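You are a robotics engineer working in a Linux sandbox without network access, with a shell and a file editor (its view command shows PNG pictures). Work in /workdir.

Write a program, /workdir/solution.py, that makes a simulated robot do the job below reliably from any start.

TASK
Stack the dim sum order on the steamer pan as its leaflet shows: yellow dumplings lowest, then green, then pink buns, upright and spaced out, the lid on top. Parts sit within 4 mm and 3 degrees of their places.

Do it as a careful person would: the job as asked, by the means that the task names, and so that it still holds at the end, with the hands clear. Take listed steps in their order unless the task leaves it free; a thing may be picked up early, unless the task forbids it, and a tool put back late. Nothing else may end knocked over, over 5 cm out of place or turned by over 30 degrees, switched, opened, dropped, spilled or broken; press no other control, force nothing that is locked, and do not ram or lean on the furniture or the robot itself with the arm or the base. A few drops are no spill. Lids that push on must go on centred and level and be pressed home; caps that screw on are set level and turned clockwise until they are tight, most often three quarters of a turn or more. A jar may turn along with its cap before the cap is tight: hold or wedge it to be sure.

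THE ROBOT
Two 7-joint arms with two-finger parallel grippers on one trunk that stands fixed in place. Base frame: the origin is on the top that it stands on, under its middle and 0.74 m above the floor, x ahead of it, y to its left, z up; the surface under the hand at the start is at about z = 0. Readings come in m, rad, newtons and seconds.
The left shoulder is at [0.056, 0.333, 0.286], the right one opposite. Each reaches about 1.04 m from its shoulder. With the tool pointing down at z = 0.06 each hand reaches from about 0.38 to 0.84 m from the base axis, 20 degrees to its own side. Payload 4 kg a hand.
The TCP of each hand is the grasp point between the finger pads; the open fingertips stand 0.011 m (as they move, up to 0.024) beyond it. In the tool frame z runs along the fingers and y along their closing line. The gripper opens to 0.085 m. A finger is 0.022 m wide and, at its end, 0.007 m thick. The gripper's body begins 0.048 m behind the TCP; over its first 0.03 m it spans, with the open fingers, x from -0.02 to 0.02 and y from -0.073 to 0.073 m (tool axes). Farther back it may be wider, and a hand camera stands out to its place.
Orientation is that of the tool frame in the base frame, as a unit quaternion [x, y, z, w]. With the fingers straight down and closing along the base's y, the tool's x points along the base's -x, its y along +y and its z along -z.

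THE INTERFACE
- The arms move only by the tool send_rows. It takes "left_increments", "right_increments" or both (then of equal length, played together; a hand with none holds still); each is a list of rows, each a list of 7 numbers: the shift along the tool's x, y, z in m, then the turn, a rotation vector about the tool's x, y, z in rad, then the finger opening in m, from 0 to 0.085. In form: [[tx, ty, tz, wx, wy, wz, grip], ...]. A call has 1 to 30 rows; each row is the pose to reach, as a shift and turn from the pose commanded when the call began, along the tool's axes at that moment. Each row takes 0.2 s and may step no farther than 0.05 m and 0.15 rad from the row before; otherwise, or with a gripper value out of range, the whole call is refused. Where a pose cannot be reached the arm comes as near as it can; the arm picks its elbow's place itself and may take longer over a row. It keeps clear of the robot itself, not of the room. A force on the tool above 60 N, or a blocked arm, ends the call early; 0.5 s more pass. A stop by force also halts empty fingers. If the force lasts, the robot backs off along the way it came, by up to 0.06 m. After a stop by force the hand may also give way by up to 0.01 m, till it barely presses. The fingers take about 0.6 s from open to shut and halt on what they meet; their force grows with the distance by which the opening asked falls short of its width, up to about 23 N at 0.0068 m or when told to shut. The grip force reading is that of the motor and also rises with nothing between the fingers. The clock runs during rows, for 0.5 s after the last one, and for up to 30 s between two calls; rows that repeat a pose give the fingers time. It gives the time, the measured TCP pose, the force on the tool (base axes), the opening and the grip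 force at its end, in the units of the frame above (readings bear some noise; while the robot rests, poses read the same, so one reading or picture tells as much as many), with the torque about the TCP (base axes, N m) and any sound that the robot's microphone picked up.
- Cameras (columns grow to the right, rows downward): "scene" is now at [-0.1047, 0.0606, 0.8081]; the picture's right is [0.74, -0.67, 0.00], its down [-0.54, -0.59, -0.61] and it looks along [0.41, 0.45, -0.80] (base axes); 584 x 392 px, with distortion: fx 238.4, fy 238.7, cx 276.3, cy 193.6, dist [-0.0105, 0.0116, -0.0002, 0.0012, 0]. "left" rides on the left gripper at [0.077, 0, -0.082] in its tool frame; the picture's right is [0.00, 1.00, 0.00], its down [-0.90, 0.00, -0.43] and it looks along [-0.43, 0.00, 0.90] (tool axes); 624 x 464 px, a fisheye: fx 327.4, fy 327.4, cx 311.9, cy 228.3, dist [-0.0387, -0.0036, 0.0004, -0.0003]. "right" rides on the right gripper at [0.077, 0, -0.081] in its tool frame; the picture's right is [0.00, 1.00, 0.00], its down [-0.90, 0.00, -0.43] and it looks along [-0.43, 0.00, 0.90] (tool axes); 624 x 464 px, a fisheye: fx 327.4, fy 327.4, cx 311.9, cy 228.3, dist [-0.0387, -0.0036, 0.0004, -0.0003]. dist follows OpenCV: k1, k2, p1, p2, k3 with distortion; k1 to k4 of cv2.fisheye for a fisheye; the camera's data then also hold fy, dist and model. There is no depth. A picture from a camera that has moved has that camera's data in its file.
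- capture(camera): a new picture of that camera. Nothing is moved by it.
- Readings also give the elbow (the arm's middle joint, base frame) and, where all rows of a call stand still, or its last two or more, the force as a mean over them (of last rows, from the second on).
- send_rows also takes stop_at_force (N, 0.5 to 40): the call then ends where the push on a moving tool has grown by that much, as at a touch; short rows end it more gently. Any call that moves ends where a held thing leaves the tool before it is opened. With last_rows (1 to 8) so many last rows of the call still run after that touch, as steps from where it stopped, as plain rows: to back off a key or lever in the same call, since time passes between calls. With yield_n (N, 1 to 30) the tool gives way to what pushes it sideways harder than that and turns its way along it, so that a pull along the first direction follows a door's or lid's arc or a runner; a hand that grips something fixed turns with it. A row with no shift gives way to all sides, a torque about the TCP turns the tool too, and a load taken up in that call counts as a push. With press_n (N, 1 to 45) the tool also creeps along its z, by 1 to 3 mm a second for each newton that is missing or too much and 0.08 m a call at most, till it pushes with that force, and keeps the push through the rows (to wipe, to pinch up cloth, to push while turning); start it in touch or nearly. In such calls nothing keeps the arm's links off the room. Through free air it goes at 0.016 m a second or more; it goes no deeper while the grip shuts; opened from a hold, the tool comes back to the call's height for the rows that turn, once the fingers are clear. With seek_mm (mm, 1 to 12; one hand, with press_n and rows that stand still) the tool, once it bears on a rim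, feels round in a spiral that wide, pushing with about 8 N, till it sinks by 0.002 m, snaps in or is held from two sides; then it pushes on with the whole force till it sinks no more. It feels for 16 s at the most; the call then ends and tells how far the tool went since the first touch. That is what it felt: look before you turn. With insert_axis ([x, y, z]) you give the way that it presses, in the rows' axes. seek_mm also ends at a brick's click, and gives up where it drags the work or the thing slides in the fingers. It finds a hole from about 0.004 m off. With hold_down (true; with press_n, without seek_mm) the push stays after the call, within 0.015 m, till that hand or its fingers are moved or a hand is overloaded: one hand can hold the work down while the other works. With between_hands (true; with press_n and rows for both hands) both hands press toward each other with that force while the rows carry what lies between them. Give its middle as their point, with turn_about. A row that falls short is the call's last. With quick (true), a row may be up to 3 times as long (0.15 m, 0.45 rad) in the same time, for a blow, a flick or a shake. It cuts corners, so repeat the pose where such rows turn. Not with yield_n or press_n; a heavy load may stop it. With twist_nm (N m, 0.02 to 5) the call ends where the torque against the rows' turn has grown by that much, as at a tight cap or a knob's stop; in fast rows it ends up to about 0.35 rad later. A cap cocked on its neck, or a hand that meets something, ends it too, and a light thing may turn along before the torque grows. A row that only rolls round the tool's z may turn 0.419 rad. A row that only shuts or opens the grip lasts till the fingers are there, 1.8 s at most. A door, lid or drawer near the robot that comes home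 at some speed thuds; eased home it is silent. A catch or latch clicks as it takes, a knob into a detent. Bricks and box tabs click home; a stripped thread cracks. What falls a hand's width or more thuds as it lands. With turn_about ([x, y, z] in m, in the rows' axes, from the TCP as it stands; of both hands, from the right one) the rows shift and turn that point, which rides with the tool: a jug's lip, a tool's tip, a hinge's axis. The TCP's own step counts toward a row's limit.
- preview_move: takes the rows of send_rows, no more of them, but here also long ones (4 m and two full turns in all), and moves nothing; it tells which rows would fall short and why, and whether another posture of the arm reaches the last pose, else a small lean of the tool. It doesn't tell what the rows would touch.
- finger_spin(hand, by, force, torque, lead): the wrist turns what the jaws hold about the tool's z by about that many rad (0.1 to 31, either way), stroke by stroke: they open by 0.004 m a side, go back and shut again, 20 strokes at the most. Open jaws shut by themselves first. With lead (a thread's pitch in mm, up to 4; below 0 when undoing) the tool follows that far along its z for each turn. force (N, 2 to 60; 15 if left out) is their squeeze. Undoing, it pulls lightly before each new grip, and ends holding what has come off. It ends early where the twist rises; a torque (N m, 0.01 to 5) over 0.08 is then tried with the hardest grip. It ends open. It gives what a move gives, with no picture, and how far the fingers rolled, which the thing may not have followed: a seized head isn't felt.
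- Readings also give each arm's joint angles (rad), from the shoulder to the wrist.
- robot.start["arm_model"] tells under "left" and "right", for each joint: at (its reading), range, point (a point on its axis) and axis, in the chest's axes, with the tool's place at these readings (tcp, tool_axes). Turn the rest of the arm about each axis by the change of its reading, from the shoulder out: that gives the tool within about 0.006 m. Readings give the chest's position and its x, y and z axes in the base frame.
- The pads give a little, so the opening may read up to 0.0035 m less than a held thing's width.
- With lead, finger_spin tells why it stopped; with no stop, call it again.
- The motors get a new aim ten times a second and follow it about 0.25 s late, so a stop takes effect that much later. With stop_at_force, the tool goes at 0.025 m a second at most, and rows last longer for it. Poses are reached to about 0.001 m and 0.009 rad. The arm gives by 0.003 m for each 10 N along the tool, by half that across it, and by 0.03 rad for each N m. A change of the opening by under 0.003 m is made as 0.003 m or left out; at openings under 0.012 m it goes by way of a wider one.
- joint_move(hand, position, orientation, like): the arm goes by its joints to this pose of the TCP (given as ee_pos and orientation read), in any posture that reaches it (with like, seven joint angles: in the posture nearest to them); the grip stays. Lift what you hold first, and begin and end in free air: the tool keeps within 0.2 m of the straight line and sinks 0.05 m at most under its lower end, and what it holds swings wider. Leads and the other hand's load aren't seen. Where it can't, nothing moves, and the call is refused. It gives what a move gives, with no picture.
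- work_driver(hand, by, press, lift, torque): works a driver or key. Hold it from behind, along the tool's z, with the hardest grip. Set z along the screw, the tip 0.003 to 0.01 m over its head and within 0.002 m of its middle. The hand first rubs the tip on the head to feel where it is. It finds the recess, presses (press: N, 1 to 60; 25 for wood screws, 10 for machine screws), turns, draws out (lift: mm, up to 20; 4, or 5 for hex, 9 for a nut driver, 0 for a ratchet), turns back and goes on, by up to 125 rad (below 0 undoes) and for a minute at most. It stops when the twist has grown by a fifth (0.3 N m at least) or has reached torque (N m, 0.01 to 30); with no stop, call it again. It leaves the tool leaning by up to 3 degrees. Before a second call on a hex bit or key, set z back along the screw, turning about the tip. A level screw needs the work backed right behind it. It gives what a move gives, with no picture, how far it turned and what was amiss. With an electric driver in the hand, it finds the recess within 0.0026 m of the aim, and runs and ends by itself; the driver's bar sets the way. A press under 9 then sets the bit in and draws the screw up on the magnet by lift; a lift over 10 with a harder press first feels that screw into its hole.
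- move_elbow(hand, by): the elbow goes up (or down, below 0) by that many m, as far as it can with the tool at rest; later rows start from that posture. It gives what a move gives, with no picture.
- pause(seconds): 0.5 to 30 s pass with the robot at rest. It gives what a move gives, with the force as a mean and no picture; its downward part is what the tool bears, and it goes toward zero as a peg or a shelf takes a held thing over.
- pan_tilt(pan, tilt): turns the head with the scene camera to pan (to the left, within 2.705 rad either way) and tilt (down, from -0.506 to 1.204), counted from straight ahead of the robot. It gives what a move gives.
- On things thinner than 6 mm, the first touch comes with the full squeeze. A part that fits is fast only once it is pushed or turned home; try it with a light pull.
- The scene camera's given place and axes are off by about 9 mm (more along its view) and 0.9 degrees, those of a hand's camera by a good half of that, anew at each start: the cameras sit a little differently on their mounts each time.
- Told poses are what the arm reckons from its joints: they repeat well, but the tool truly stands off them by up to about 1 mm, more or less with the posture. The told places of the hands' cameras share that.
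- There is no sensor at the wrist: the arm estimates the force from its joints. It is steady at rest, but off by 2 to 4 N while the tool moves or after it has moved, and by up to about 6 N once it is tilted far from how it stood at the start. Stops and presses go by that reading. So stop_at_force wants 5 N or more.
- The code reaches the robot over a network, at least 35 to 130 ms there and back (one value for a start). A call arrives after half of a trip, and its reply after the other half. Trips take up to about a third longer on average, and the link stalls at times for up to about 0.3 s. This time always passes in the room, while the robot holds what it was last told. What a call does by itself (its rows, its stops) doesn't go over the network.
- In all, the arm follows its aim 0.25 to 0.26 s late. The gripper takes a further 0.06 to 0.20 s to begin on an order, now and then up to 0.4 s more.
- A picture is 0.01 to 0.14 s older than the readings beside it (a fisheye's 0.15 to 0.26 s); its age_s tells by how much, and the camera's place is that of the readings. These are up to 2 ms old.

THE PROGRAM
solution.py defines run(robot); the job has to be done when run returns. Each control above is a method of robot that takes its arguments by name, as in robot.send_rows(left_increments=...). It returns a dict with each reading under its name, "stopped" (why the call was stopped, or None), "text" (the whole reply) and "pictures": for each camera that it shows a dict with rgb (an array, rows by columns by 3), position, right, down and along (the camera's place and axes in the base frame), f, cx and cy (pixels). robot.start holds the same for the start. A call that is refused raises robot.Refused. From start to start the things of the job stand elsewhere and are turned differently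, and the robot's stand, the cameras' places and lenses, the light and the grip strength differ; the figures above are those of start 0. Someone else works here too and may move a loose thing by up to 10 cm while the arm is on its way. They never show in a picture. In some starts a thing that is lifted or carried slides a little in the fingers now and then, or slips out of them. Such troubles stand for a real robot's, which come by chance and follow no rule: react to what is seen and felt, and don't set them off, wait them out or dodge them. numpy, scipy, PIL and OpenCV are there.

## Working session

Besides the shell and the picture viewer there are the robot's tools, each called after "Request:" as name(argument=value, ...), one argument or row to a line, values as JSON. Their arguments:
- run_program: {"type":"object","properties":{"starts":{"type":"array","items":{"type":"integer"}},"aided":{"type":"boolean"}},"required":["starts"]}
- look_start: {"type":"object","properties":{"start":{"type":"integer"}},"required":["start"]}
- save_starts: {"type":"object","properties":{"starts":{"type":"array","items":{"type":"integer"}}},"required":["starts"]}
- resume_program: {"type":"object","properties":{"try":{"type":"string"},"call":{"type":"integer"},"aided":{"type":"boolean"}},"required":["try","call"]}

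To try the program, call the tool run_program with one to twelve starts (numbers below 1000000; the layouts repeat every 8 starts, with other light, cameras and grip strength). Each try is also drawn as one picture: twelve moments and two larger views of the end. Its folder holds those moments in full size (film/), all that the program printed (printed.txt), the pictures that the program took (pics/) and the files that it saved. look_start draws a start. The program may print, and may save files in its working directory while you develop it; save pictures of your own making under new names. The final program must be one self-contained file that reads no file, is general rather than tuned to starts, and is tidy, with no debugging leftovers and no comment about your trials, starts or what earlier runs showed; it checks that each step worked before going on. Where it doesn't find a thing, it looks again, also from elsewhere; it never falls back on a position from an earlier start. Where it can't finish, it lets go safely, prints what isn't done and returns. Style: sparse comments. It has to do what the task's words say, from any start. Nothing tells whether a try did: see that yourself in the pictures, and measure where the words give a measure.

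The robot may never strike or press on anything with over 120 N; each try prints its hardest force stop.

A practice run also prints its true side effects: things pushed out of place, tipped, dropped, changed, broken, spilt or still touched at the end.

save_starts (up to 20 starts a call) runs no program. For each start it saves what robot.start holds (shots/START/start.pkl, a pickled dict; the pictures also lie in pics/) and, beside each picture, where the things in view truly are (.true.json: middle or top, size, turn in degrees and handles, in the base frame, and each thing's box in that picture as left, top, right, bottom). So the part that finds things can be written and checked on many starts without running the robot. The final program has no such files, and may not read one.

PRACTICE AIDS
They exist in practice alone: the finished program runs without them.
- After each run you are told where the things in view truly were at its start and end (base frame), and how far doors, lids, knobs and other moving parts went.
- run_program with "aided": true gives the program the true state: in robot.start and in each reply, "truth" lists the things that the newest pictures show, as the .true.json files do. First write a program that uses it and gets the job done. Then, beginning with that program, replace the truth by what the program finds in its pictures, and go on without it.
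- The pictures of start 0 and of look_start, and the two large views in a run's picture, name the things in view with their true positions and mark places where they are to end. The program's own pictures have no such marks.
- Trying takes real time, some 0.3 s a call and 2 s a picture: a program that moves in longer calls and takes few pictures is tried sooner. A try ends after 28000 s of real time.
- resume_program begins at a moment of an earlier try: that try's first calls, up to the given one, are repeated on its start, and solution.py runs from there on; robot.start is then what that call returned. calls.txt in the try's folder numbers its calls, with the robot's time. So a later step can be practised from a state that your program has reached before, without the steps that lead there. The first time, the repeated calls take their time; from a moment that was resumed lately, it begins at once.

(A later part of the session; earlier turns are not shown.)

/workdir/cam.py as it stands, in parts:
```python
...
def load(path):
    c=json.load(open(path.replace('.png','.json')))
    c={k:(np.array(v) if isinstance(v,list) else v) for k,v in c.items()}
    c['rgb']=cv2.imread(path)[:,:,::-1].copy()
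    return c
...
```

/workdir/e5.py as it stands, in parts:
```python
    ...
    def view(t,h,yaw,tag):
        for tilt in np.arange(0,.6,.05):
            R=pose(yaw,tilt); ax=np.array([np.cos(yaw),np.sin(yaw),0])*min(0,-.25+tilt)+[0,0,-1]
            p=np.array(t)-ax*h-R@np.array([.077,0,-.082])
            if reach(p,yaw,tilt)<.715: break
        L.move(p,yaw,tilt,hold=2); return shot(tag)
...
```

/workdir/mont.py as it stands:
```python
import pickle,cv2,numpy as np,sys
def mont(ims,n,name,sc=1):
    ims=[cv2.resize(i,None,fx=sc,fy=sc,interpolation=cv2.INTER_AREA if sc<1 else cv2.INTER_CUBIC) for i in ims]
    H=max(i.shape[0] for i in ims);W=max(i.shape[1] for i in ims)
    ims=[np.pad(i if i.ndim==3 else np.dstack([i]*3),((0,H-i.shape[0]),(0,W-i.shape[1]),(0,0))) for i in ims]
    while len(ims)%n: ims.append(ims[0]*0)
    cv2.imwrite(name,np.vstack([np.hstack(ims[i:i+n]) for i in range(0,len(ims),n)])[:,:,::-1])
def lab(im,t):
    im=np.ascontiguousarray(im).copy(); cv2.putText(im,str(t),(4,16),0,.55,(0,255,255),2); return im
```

View /workdir/v/a.png

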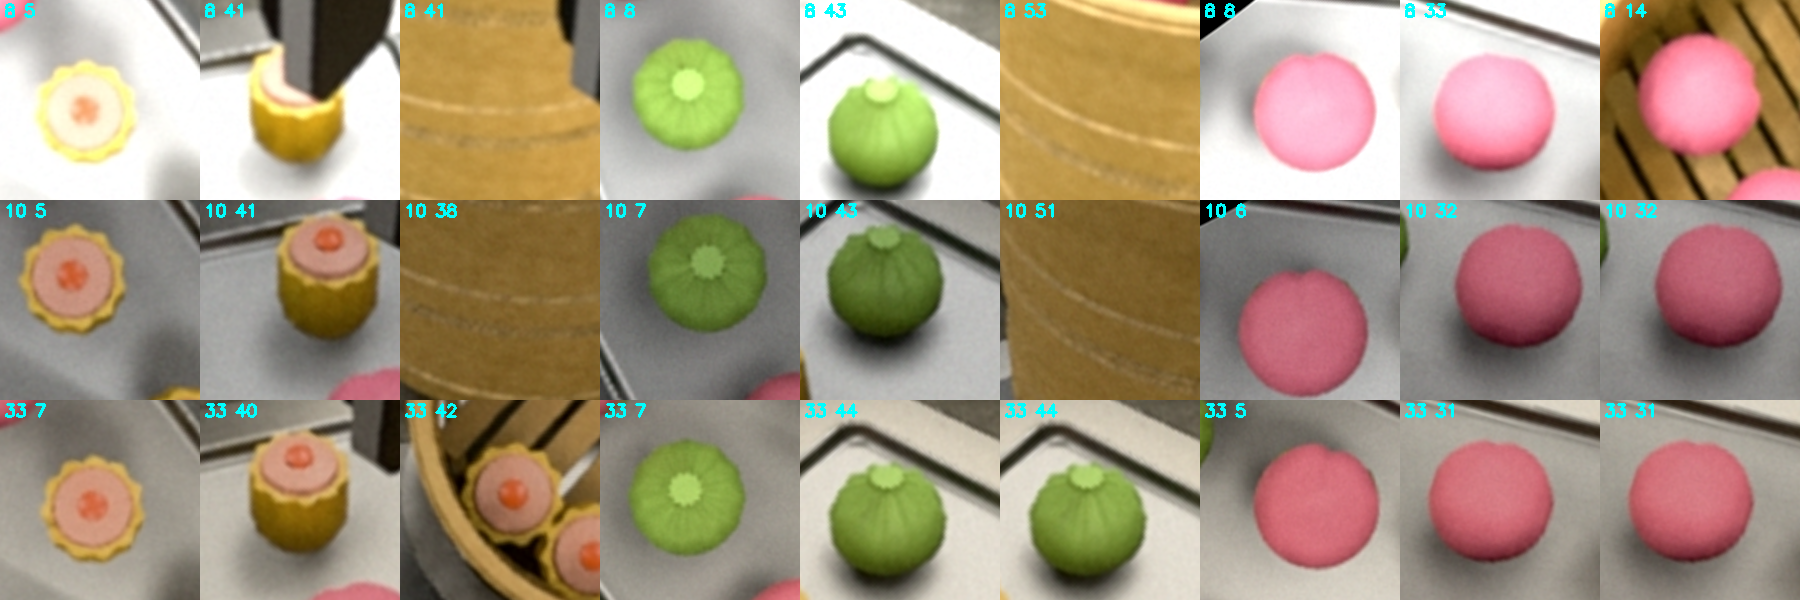

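```bash
cd /workdir; mkdir -p src; cat > src/v0.py <<'E'
import cv2
import numpy as np
from scipy.optimize import least_squares
from scipy.spatial.transform import Rotation

UP = np.array([0.0, 0.0, 1.0])


def wrap(angle, period=2 * np.pi):
    return (angle + period / 2) % period - period / 2


def heading(angle):
    angle = np.asarray(angle, float)
    return np.stack([np.cos(angle), np.sin(angle), np.zeros_like(angle)], -1)


def bearing(vector):
    return float(np.arctan2(vector[1], vector[0]))


def flat(a, b):
    return float(np.hypot(a[0] - b[0], a[1] - b[1]))


def at(point, z):
    return np.array([point[0], point[1], z], float)


def turn(vector):
    return Rotation.from_rotvec(vector).as_matrix()


class View:
    """A picture, with its camera's model and the part of it that the gripper leaves free."""

    def __init__(self, picture, gain=None, mount=None):
        self.picture = picture
        rgb = np.asarray(picture['rgb'], np.float32)
        self.gain = self.grey_balance(rgb) if gain is None else gain
        self.rgb = np.minimum(rgb * self.gain, 255 * self.gain.min()).astype(np.float32)
        self.fisheye = picture.get('model') == 'fisheye'
        self.dist = np.array([*picture.get('dist', []), 0, 0, 0, 0, 0], float)
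        self.focal = np.array([picture['f'], picture.get('fy', picture['f'])])
        self.middle = np.array([picture['cx'], picture['cy']])
        self.free = np.ones(rgb.shape[:2], np.uint8)
        if self.fisheye:
            v, u = np.indices(self.free.shape)
            self.free[np.hypot(u - self.middle[0], v - self.middle[1]) > 0.97 * self.focal[0]] = 0
        self.set_mount(np.zeros(6) if mount is None else mount)

    @staticmethod
    def grey_balance(rgb):
        pixels = cv2.blur(rgb, (5, 5))[::4, ::4].reshape(-1, 3)
        pixels = pixels[(pixels.min(1) > 45) & (pixels.max(1) < 240)]
        gain = np.ones(3, np.float32)
        for spread in (0.3, 0.15, 0.08):
            scaled = pixels * gain
            grey = pixels[np.ptp(scaled, axis=1) < spread * scaled.max(1)]
            if len(grey) > 100:
                gain = np.median(grey.mean(1, keepdims=True) / grey, axis=0)
        return gain.astype(np.float32)

    def set_mount(self, mount):
        axes = np.column_stack([self.picture[k] for k in ('right', 'down', 'along')])
        self.position = np.asarray(self.picture['position']) + axes @ mount[:3]
        self.axes = axes @ turn(mount[3:])

    def project(self, points):
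        x, y, z = np.moveaxis((points - self.position) @ self.axes, -1, 0)
        k = self.dist
        if self.fisheye:
            r = np.hypot(x, y) + 1e-12
            t = np.minimum(np.arctan2(r, z), 1.5)
            s = t * np.polyval([k[3], k[2], k[1], k[0], 1], t * t) / r
            u, v = x * s, y * s
        else:
            x, y = x / np.maximum(z, 1e-3), y / np.maximum(z, 1e-3)
            q = np.minimum(x * x + y * y, 4)
            s = np.polyval([k[4], k[1], k[0], 1], q)
            u = x * s + 2 * k[2] * x * y + k[3] * (q + 2 * x * x)
            v = y * s + 2 * k[3] * x * y + k[2] * (q + 2 * y * y)
        return np.stack([u, v], -1) * self.focal + self.middle

    def rays(self, pixels):
        m = (np.asarray(pixels, float) - self.middle) / self.focal
        r = np.linalg.norm(m, axis=-1, keepdims=True) + 1e-12
        k = self.dist
        terms = [k[3], k[2], k[1], k[0], 1] if self.fisheye else [k[4], k[1], k[0], 1]
        t = r
        for _ in range(6):
            t = r / np.polyval(terms, t * t)
        t = t if self.fisheye else np.arctan(t)
        return np.concatenate([m / r * np.sin(t), np.cos(t)], -1) @ self.axes.T

    def on_plane(self, pixels, z):
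        ray = self.rays(pixels)
        return self.position + ray * (z - self.position[2]) / np.minimum(ray[..., 2:], -1e-3)

    def read(self, pixels):
        grid = np.asarray(pixels, np.float32).reshape(pixels.shape[0], -1, 2)
        colour = cv2.remap(self.rgb, grid, None, cv2.INTER_LINEAR, borderMode=cv2.BORDER_REPLICATE)
        free = cv2.remap(self.free, grid, None, cv2.INTER_NEAREST)
        return colour.reshape(*pixels.shape[:-1], 3), free.reshape(pixels.shape[:-1]) > 0

    def sample(self, points):
        return self.read(self.project(points))

    def plan(self, centre, half, step):
        """The picture as seen from above on the level of centre: rows run along y, columns along x."""
        ticks = np.arange(-round(half / step), round(half / step) + 1) * step
        points = centre + np.stack([*np.meshgrid(ticks, ticks), np.zeros((len(ticks),) * 2)], -1)
        return (points, *self.sample(points))

    def hide_fingers(self, position, axes, opening):
        gap = opening / 2
        for side in (1, -1):
            for sections in (((0.026, gap, gap + 0.008, 0.012), (-0.016, gap, gap + 0.015, 0.013)),
                             ((-0.014, gap, gap + 0.02, 0.016), (-0.05, 0.0, 0.05 + gap / 2, 0.021))):
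                corners = [[x, side * y, z] for z, inner, outer, width in sections
                           for x in (-width, width) for y in np.linspace(inner, outer, 4)]
                pixels = self.project(position + np.array(corners) @ axes.T).astype(np.int32)
                cv2.fillConvexPoly(self.free, cv2.convexHull(pixels), 0)
        self.free = cv2.erode(self.free, np.ones((7, 7), np.uint8))
E
cat > data.py <<'E'
import pickle,numpy as np,sys
from mont import *
def logs(s,run='008'): return pickle.load(open(f'runs/{run}_start{s}/log.pkl','rb'))
E
cat > t1.py <<'E'
exec(open('src/v0.py').read())
from data import *
ims=[]
L=logs(8)
for i in (1,12,17,14,-2,-4):
    tag,c,tr,(p,R),op=L[i]
    v=View(c); v.hide_fingers(p,R,op); print(tag,v.gain)
    im=v.rgb.copy(); im[v.free==0]=im[v.free==0]*.7+[0,0,70]
    ims.append(lab(im.astype(np.uint8),tag))
mont(ims,3,'v/a.png')
E
python3 t1.py
```

```text
tray [0.99307173 0.9928715  1.012448  ]
b_carry [0.9730688 0.9878014 1.0408814]
f_carry [0.9902474  0.99011976 1.0193915 ]
f_pre [0.9724457 0.9884183 1.0415148]
l_carry [0.9546654 0.9778893 1.0750402]
l_shut [0.999596   0.99235207 1.0073464 ]
```

View /workdir/v/a.png

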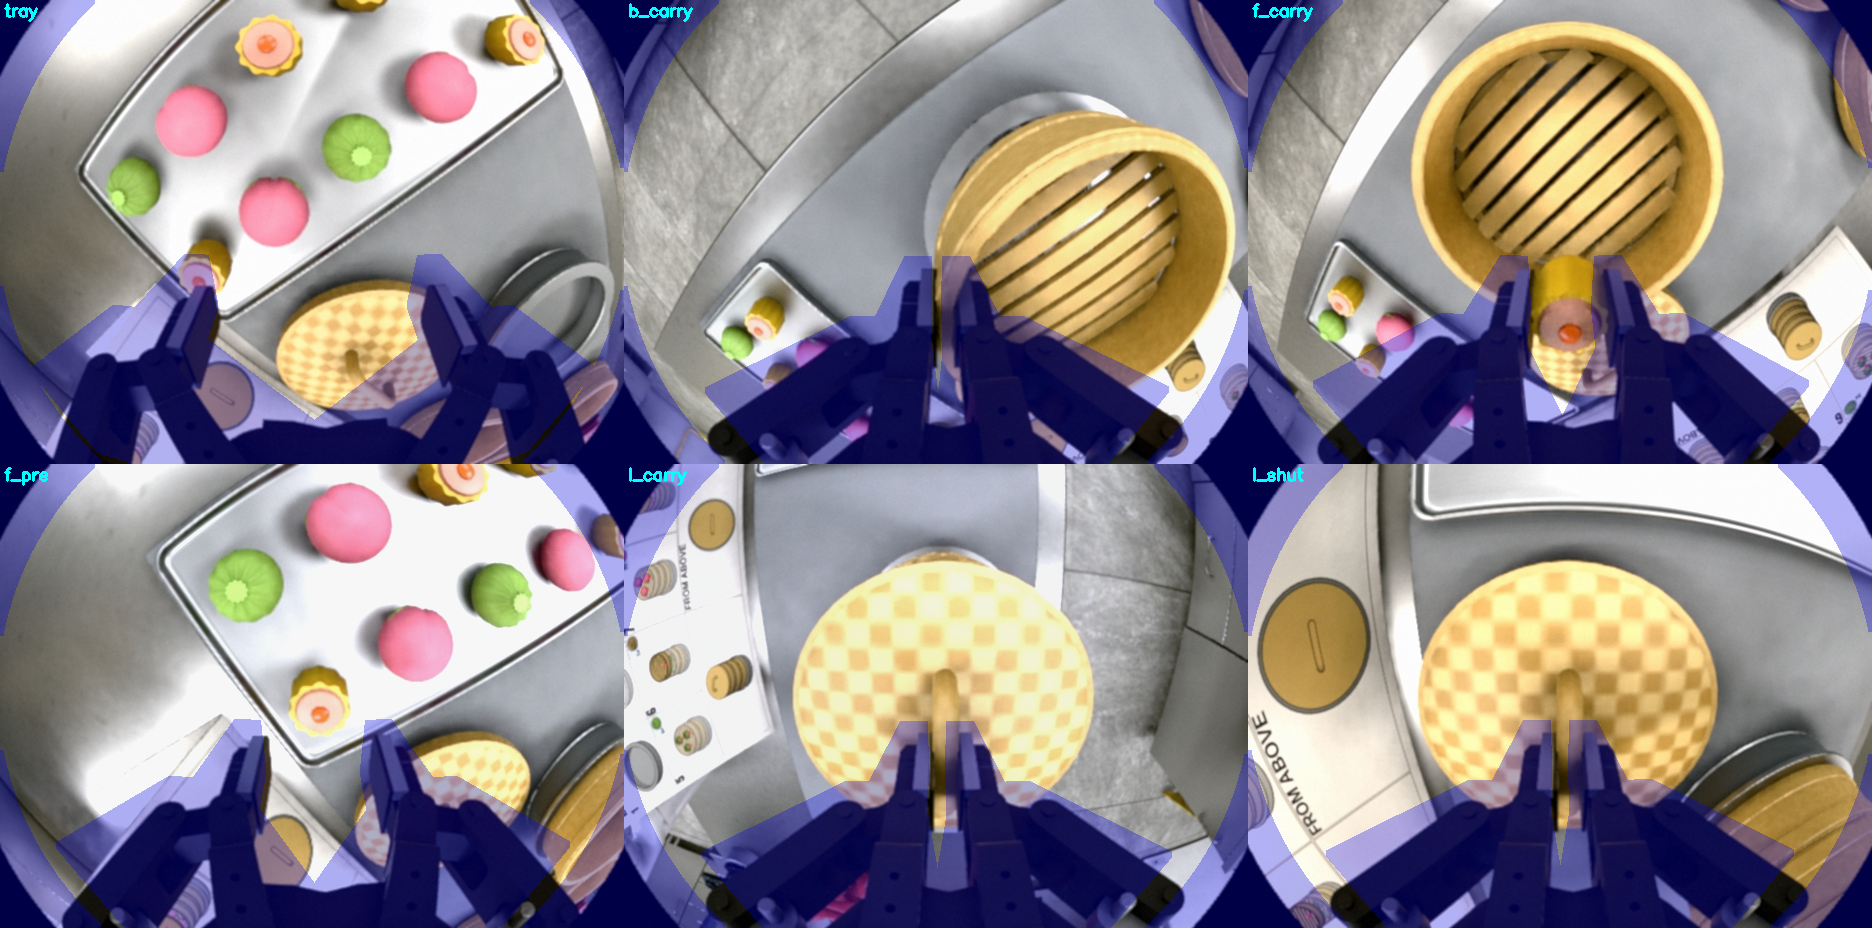

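```bash
cd /workdir; python3 - <<'E'
s=open('src/v0.py').read()
s=s.replace("""        gap = opening / 2
        for side in (1, -1):
            for sections in (((0.026, gap, gap + 0.008, 0.012), (-0.016, gap, gap + 0.015, 0.013)),
                             ((-0.014, gap, gap + 0.02, 0.016), (-0.05, 0.0, 0.05 + gap / 2, 0.021))):""","""        gap = opening / 2
        tip = 0.025 - 0.012 * (opening / 0.085) ** 2
        for side in (1, -1):
            for sections in (((tip, gap, gap + 0.008, 0.012), (tip - 0.04, gap, gap + 0.015, 0.013)),
                             ((tip - 0.04, gap, gap + 0.02, 0.015), (-0.055, gap / 2, 0.05 + gap / 2, 0.02))):""")
s=s.replace("from scipy.optimize","from scipy.ndimage import gaussian_filter1d\nfrom scipy.optimize")
open('src/v0.py','w').write(s)
E
cat > src/v1.py <<'E'


def light(c):
    return np.log(c[..., 0] + c[..., 1] + 60)


def bamboo(c):
    return np.log(np.maximum(c[..., 0] - 0.7 * c[..., 2], 0) + 30)


def ratio(a, b):
    return np.log((a + 25) / (b + 25))


def yellowness(c):
    return ratio((c[..., 0] + c[..., 1]) / 2, c[..., 2])


def greenness(c):
    return ratio(c[..., 1], 0.85 * c[..., 0] + 0.15 * c[..., 2])


def pinkness(c):
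    return ratio(0.55 * c[..., 0] + 0.45 * c[..., 2], c[..., 1])


class Rim:
    """Level circles (radius, channel, sign of its outward fall), placed by their middle."""

    def __init__(self, *circles):
        self.circles = circles
        self.radius = circles[0][0]

    def contours(self, view, centre, axes):
        out = heading(np.linspace(0, 2 * np.pi, 120, endpoint=False))
        along = np.cross(UP, out)
        for radius, channel, sign in self.circles:
            points = centre + radius * out @ axes.T
            pixels = view.project(points)
            tangent = view.project(points + 1e-3 * along @ axes.T) - pixels
            normal = tangent[:, ::-1] * [-1, 1] / np.linalg.norm(tangent, axis=1, keepdims=True)
            yield radius * out, sign * normal, channel


class Dumpling:
    """A round body with this profile (radius, height), placed by its foot."""

    def __init__(self, name, channel, profile):
        self.name, self.channel = name, channel
        self.profile = np.array(profile) / 1000
        self.radius, self.height = self.profile.max(0)
        out = heading(np.linspace(0, 2 * np.pi, 72, endpoint=False))
        self.skin = np.concatenate([r * out + z * UP for r, z in self.profile])

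    def contours(self, view, centre, axes):
        normal = heading(np.linspace(0, 2 * np.pi, 48, endpoint=False))[:, :2]
        pixels = view.project(centre + self.skin @ axes.T)
        yield self.skin[np.argmax(normal @ pixels.T, axis=1)], normal, self.channel


def trace(view, shape, centre, axes, reach):
    """Edges near the shape's contours: model points, pixels, normals, and how many points lay in view."""
    found, visible, total = [], 0, 0
    for local, normal, channel in shape.contours(view, centre, axes):
        points = centre + local @ axes.T
        pixels = view.project(points)
        span = np.maximum(reach * view.focal[0] / np.linalg.norm(points - view.position, axis=1), 2.0)
        steps = np.arange(-np.ceil(span.max()) - 3, np.ceil(span.max()) + 3.1, 0.5)
        colour, free = view.read(pixels[:, None] + steps[:, None] * normal[:, None])
        fall = -2 * gaussian_filter1d(channel(colour), 2.0, axis=1, order=1)
        near = np.abs(steps) <= span[:, None]
        peak = (fall >= np.roll(fall, 1, 1)) & (fall > np.roll(fall, -1, 1)) & near & free
        score = np.where(peak, np.minimum(fall, 0.1) * (1 - 0.5 * np.abs(steps) / span[:, None]), 0)
        rows, best = np.arange(len(points)), np.clip(score.argmax(1), 1, len(steps) - 2)
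        a, b, c = (fall[rows, best + i] for i in (-1, 0, 1))
        offset = steps[best] + 0.25 * (a - c) / np.minimum(a - 2 * b + c, -1e-9)
        seen = free[:, np.abs(steps) <= 2].all(1)
        good = seen & peak[rows, best] & (b > 0.012)
        found.append(np.column_stack([local, pixels + offset[:, None] * normal, normal])[good])
        visible, total = visible + seen.sum(), total + len(seen)
    return np.concatenate(found), visible, total


def misfit(view, edges, centre, axes):
    return np.sum((view.project(centre + edges[:, :3] @ axes.T) - edges[:, 3:5]) * edges[:, 5:], axis=1)


class Fit:
    """The place of a shape in one picture. With loose, its height and lean are found as well."""

    def __init__(self, view, shape, centre, reaches=(0.004, 0.002, 0.0012), axes=np.eye(3), loose=False):
        self.view, self.shape, self.centre, self.axes = view, shape, np.array(centre, float), axes
        self.support = self.visible = 0.0
        for reach in reaches:
            self.edges, visible, total = trace(view, shape, self.centre, self.axes, reach)
            if len(self.edges) < 12:
                self.support = 0.0
                return
            scale = view.focal[0] / np.linalg.norm(self.centre - view.position)
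            start = np.zeros(5 if loose else 2)
            x = least_squares(self.residual, start, loss='cauchy', f_scale=max(0.5, 0.3 * reach * scale),
                              diff_step=None, xtol=1e-3, ftol=1e-4).x
            self.centre, self.axes = self.moved(x)
            close = np.abs(misfit(view, self.edges, self.centre, self.axes)) < max(1.0, 0.0009 * scale)
            self.support, self.visible = close.sum() / visible, visible / total
        self.edges = self.edges[close]

    def moved(self, x):
        x = np.append(x, np.zeros(5 - len(x)))
        return self.centre + x[:3] / 1000, turn([x[3] / 100, x[4] / 100, 0]) @ self.axes

    def residual(self, x):
        return np.append(misfit(self.view, self.edges, *self.moved(x)), 0.1 * x[2:])
E
cat > t2.py <<'E'
exec(open('src/v0.py').read()); exec(open('src/v1.py').read())
from data import *
np.set_printoptions(precision=4,suppress=True,linewidth=150)
def mk(l,gain=None,mount=None):
    tag,c,tr,(p,R),op=l
    v=View(c,gain,mount); v.hide_fingers(p,R,op); return v
shapes={'b_out':('basket',[.074,.028],bamboo,1),'b_in':('basket',[.067,.028],light,-1),'p_out':('pan',[.082,.02],light,1),'p_in':('pan',[.069,.02],light,-1),'lid':('lid',[.075,-.002],bamboo,1)}
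if __name__=='__main__':
  M={}
  for s in (8,10,33):
    L=logs(s); gain=View(L[0][1]).gain
    idx=[i for i,l in enumerate(L) if l[0] in('over','tray','lid','pan','basket','stack')][:10]
    V={i:mk(L[i],gain) for i in idx}
    dims={k:np.array(v[1]) for k,v in shapes.items()}; mount=np.zeros(6); T=L[0][2]
    off={}
    for it,reach in enumerate((.008,.004,.002,.0015)):
        obs=[]
        for i in idx:
            V[i].set_mount(mount)
            for t in L[i][2]:
                for k,(n,_,ch,sg) in shapes.items():
                    if n in t['name'] and not(n=='pan' and L[i][0]=='stack'):
                        c=np.array(t['centre'])+UP*dims[k][1]
                        if flat(c,V[i].position)>.2: continue
                        sh=Rim((dims[k][0],ch,sg))
                        e,vis,tot=trace(V[i],sh,c,np.eye(3),reach)
                        if len(e)>30: e[:,:3]/=dims[k][0]; obs.append((i,k,np.array(t['centre']),e))
        K=list(shapes)
        def res(x,split=False):
            out=[]
            for i,k,c,e in obs:
                V[i].set_mount(x[:6]); r,h=x[6+2*K.index(k):][:2]
                out.append(misfit(V[i],e,c+UP*h,np.eye(3)*r))
            return out if split else np.concatenate(out+[1e4*(x[7:8]-.028)])
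        x=least_squares(res,np.concatenate([mount]+[dims[k] for k in K]),loss='cauchy',f_scale=reach*500,x_scale=.001).x
        mount=x[:6]; dims={k:x[6+2*j:][:2] for j,k in enumerate(K)}
    print(s,mount,dims,np.median(np.abs(res(x)))); M[s]=mount
  pickle.dump(M,open('mounts.pkl','wb'))
E
time python3 t2.py
```

```text
8 [-0.0025 -0.0008 -0.0136 -0.007  -0.0077  0.0051] {'b_out': array([0.0758, 0.028 ]), 'b_in': array([0.0673, 0.0302]), 'p_out': array([0.0817, 0.0234]), 'p_in': array([0.0682, 0.0212]), 'lid': array([ 0.0773, -0.0087])} 0.298089891784421
10 [ 0.0028 -0.007  -0.0024  0.007  -0.0002  0.0033] {'b_out': array([0.0754, 0.028 ]), 'b_in': array([0.0678, 0.0304]), 'p_out': array([0.0821, 0.0224]), 'p_in': array([0.0688, 0.0211]), 'lid': array([ 0.0764, -0.0072])} 0.4128161153888867
33 [-0.0055 -0.0018 -0.0056 -0.0057  0.0064 -0.0066] {'b_out': array([0.0755, 0.028 ]), 'b_in': array([0.0679, 0.0299]), 'p_out': array([0.0822, 0.0218]), 'p_in': array([0.0689, 0.0203]), 'lid': array([ 0.0777, -0.0107])} 0.3164488549902251
real	0m2.396s
user	0m3.623s
sys	0m0.400s
```

```bash
cd /workdir; python3 - <<'E'
s=open('src/v1.py').read()
a=s.index('def light'); b=s.index('class Rim')
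s=s[:a]+'''LIGHT = np.array([0.5, 0.5, 0.0])
BAMBOO = np.array([1.0, 0.0, -0.75])
YELLOWNESS = np.array([0.3, 0.3, -1.0])
GREENNESS = np.array([-0.625, 1.0, -0.375])


'''+s[b:]
s=s.replace("""        fall = -2 * gaussian_filter1d(channel(colour), 2.0, axis=1, order=1)
""","""        level = colour.max(2).mean(1, keepdims=True) + 30
        fall = -2 * gaussian_filter1d(colour @ channel / level, 2.0, axis=1, order=1)
""")
s=s.replace("np.minimum(fall, 0.1)","np.minimum(fall, 0.06)").replace("(b > 0.012)","(b > 0.008)")
open('src/v1.py','w').write(s)
s=open('t2.py').read()
s=s.replace('bamboo','BAMBOO').replace('light','LIGHT').replace("x[7:8]-.028","x[9:10]-.028")
open('t2.py','w').write(s)
E
python3 t2.py
cat > t3.py <<'E'
__name__='x'
exec(open('t2.py').read())
M=pickle.load(open('mounts.pkl','rb'))
D={'pork':Dumpling('y',YELLOWNESS,[(12,0),(14.5,6),(15.5,13),(16,20),(16.3,24.5),(4,28)]),
   'chive':Dumpling('g',GREENNESS,[(12,0),(17,4),(19.3,9),(19.3,14),(17,19),(12,24),(6.5,31)]),
   'peach':Dumpling('p',-GREENNESS,[(12,0),(18,4),(21,10),(21.3,16),(19.5,22),(15,28),(6,34)])}
VV=[]
for s in (8,10,33):
    L=logs(s); gain=View(L[0][1]).gain
    for l in L[1:9]: VV.append((mk(l,gain,M[s]),l[2]))
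for n,d in D.items():
    for reach in (.004,.002,.002,.0015):
        A=[];b=[]
        for v,tr in VV:
            for t in tr:
                if n not in t['name']: continue
                c=at(t['centre'],.016)
                if np.linalg.norm(c-v.position)>.36: continue
                e,vis,tot=trace(v,d,c,np.eye(3),reach)
                if len(e)<36: continue
                r0=misfit(v,e,c,np.eye(3)); e2=e.copy(); rr=np.hypot(e[:,0],e[:,1]); e2[:,:2]*=((rr+1e-3)/rr)[:,None]
                dr=misfit(v,e2,c,np.eye(3))-r0
                k=np.abs(e[:,2:3]-d.profile[:,1]).argmin(1)
                A+=list(zip(k,-r0/np.maximum(dr,.2)))
        A=np.array(A); pr=d.profile*1000; cnt=[]
        for k in range(len(pr)):
            x=A[A[:,0]==k,1]; cnt.append(len(x))
            if len(x)>10: pr[k,0]+=np.median(x)*.8
        d=Dumpling(n,d.channel,pr)
    print(n,np.round(pr,1).tolist(),cnt); D[n]=d
ims=[]
for n,d in D.items():
  for v,tr in [VV[i] for i in (0,2,6,8,10,14,16,18,22)]:
    c=[at(t['centre'],.016) for t in tr if n in t['name']]
    c=[x for x in c if v.sample(x[None]+UP*.01)[1][0]]
    if not c: ims.append(np.zeros((200,200,3),np.uint8)); continue
    c=c[len(ims)%len(c)]
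    f=Fit(v,d,c+[.002,.002,0]); uv=v.project(c+UP*.015); S=200/(.07*327/np.linalg.norm(c-v.position))
    im=cv2.warpAffine(v.rgb,np.array([[S,0,100-S*uv[0]],[0,S,100-S*uv[1]]]),(200,200),flags=cv2.INTER_CUBIC).clip(0,255).astype(np.uint8)
    for loc,_,_ in d.contours(v,f.centre,np.eye(3)):
        for p in v.project(f.centre+loc): cv2.circle(im,tuple(((p-uv)*S+100).astype(int)),1,(0,0,255),-1)
    ims.append(lab(im,'%.1f %.1f s%.2f'%(*(f.centre-c)[:2]*1e3,f.support)))
mont(ims,9,'v/a.png')
E
python3 t3.py
```

```text
8 [-0.0026 -0.0019 -0.0117 -0.0075 -0.0073  0.005 ] {'b_out': array([0.0756, 0.0256]), 'b_in': array([0.0674, 0.028 ]), 'p_out': array([0.0816, 0.0209]), 'p_in': array([0.0685, 0.0188]), 'lid': array([ 0.0772, -0.0112])} 0.26888793776868875
10 [ 0.0028 -0.0082 -0.0003  0.0065 -0.0001  0.0033] {'b_out': array([0.0752, 0.0254]), 'b_in': array([0.0679, 0.028 ]), 'p_out': array([0.0819, 0.02  ]), 'p_in': array([0.0689, 0.0189]), 'lid': array([ 0.0762, -0.0099])} 0.38294724240097444
33 [-0.0058 -0.0027 -0.004  -0.006   0.0077 -0.0074] {'b_out': array([0.0752, 0.0258]), 'b_in': array([0.068, 0.028]), 'p_out': array([0.082, 0.02 ]), 'p_in': array([0.069 , 0.0187]), 'lid': array([ 0.0764, -0.0091])} 0.3300880871191329
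pork [[13.3, 0.0], [15.9, 6.0], [16.2, 13.0], [16.6, 20.0], [16.8, 24.5], [4.0, 28.0]] [201, 608, 7, 0, 1219, 0]
chive [[12.0, 0.0], [16.7, 4.0], [19.4, 9.0], [19.1, 14.0], [17.5, 19.0], [12.0, 24.0], [6.5, 31.0]] [0, 152, 709, 417, 386, 0, 51]
peach [[12.0, 0.0], [18.7, 4.0], [20.9, 10.0], [20.8, 16.0], [18.8, 22.0], [14.0, 28.0], [6.0, 34.0]] [0, 130, 751, 777, 476, 29, 0]
```

View /workdir/v/a.png

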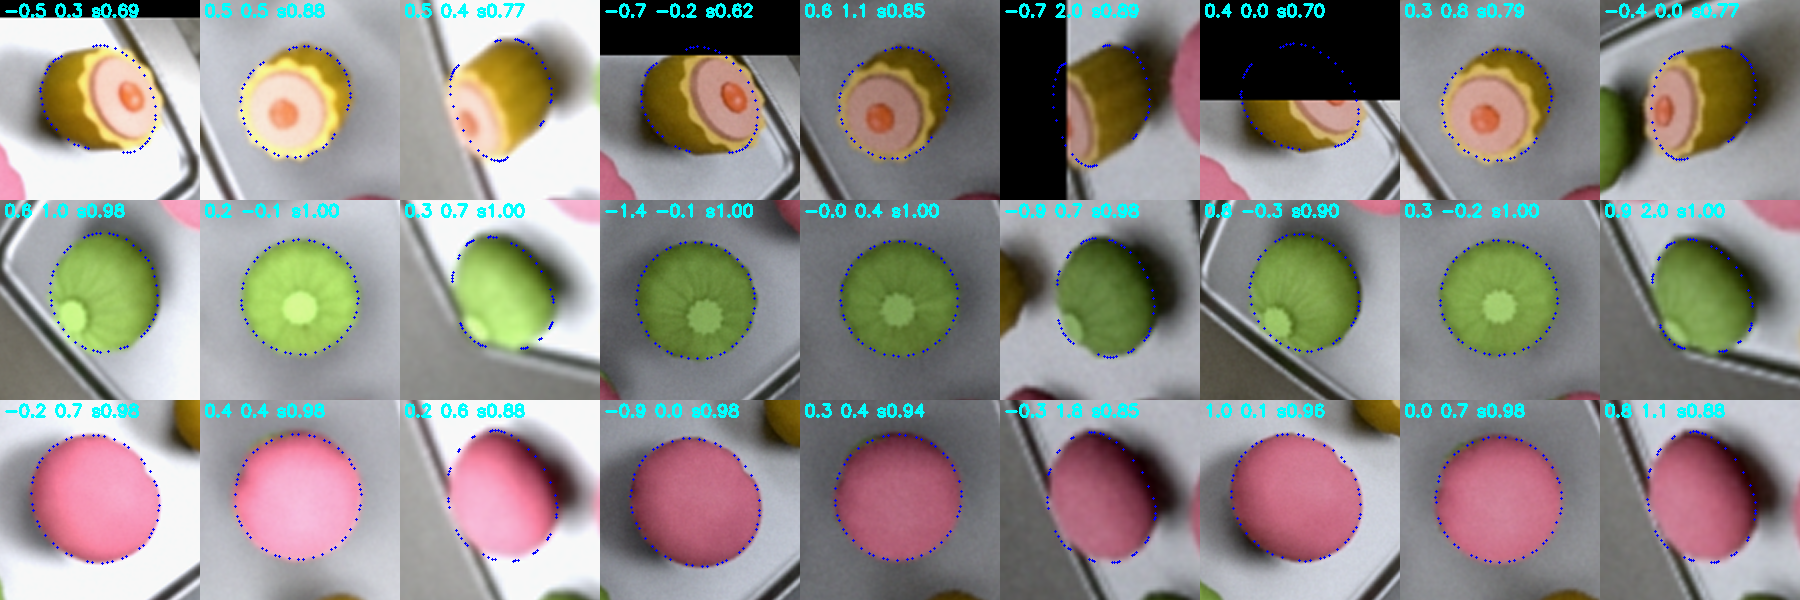

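```bash
cd /workdir; cat > t4.py <<'E'
__name__='x'
exec(open('t2.py').read())
M=pickle.load(open('mounts.pkl','rb'))
ims=[]
for s in (8,10,33):
    L=logs(s); gain=View(L[0][1]).gain
    for i,n,z in ((8,'basket',.024),(6,'lid',.04),(0,'lid',.04),(6,'lid',.068),(7,'lid',.04)):
        v=mk(L[i],gain,M[s]); t=min([t for t in L[i][2] if n in t['name']],key=lambda t:flat(t['centre'],v.position))
        P,c,f=v.plan(at(t['centre'],z),.085,.0005)
        ims.append(c.astype(np.uint8))
        g=np.log(c@LIGHT+20); r=np.linalg.norm(P-P[170,170],axis=2); w=np.clip(1-(r/.06)**2,0,1)*f; g=(g-cv2.GaussianBlur(g,(0,0),14))*w
        F=np.abs(np.fft.fftshift(np.fft.fft2(g,(2048,2048))))/w.sum(); F[1024:]=0
        o=[]
        for k in range(3):
            a,b=np.unravel_index(F.argmax(),F.shape); fx,fy=(b-1024)/2048/.0005,(a-1024)/2048/.0005
            o.append('%.1fmm %.1fdeg a%.3f'%(1000/np.hypot(fx,fy),np.degrees(np.arctan2(fy,fx))%180,F[a,b])); cv2.circle(F,(int(b),int(a)),18,0,-1)
        print(s,n,z,t['yaw'],o)
mont(ims,5,'v/a.png')
E
python3 t4.py
```

```text
8 basket 0.024 82.0 ['16.1mm 171.9deg a0.186', '8.0mm 171.9deg a0.136', '5.3mm 172.0deg a0.077']
8 lid 0.04 82.0 ['14.8mm 126.2deg a0.010', '14.8mm 37.4deg a0.009', '10.5mm 172.4deg a0.005']
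8 lid 0.04 82.0 ['14.5mm 126.4deg a0.012', '15.2mm 35.3deg a0.011', '22.6mm 172.4deg a0.007']
8 lid 0.068 82.0 ['1024.0mm 90.0deg a0.008', '12.7mm 37.4deg a0.008', '12.7mm 126.4deg a0.008']
8 lid 0.04 82.0 ['28.9mm 68.5deg a0.035', '20.0mm 56.9deg a0.027', '15.1mm 128.4deg a0.024']
10 basket 0.024 78.0 ['15.9mm 168.3deg a0.247', '7.9mm 167.9deg a0.188', '5.3mm 168.1deg a0.110']
10 lid 0.04 78.0 ['14.9mm 122.5deg a0.035', '14.8mm 33.2deg a0.033', '25.6mm 167.0deg a0.010']
10 lid 0.04 78.0 ['14.6mm 122.8deg a0.031', '14.9mm 32.5deg a0.029', '27.9mm 169.0deg a0.014']
10 lid 0.068 78.0 ['12.6mm 33.5deg a0.033', '12.5mm 122.5deg a0.033', '128.0mm 90.0deg a0.011']
10 lid 0.04 78.0 ['14.6mm 32.8deg a0.032', '15.1mm 124.2deg a0.029', '23.4mm 164.1deg a0.022']
33 basket 0.024 33.0 ['16.1mm 123.4deg a0.254', '8.0mm 123.6deg a0.193', '5.3mm 123.4deg a0.113']
33 lid 0.04 33.0 ['14.7mm 78.4deg a0.036', '14.7mm 168.4deg a0.034', '25.1mm 121.0deg a0.012']
33 lid 0.04 33.0 ['14.7mm 78.4deg a0.031', '15.1mm 167.2deg a0.029', '23.2mm 123.0deg a0.013']
33 lid 0.068 33.0 ['12.7mm 77.9deg a0.034', '12.6mm 168.7deg a0.034', '23.8mm 120.7deg a0.011']
33 lid 0.04 33.0 ['28.9mm 21.5deg a0.037', '15.0mm 78.2deg a0.031', '14.5mm 168.5deg a0.027']
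```

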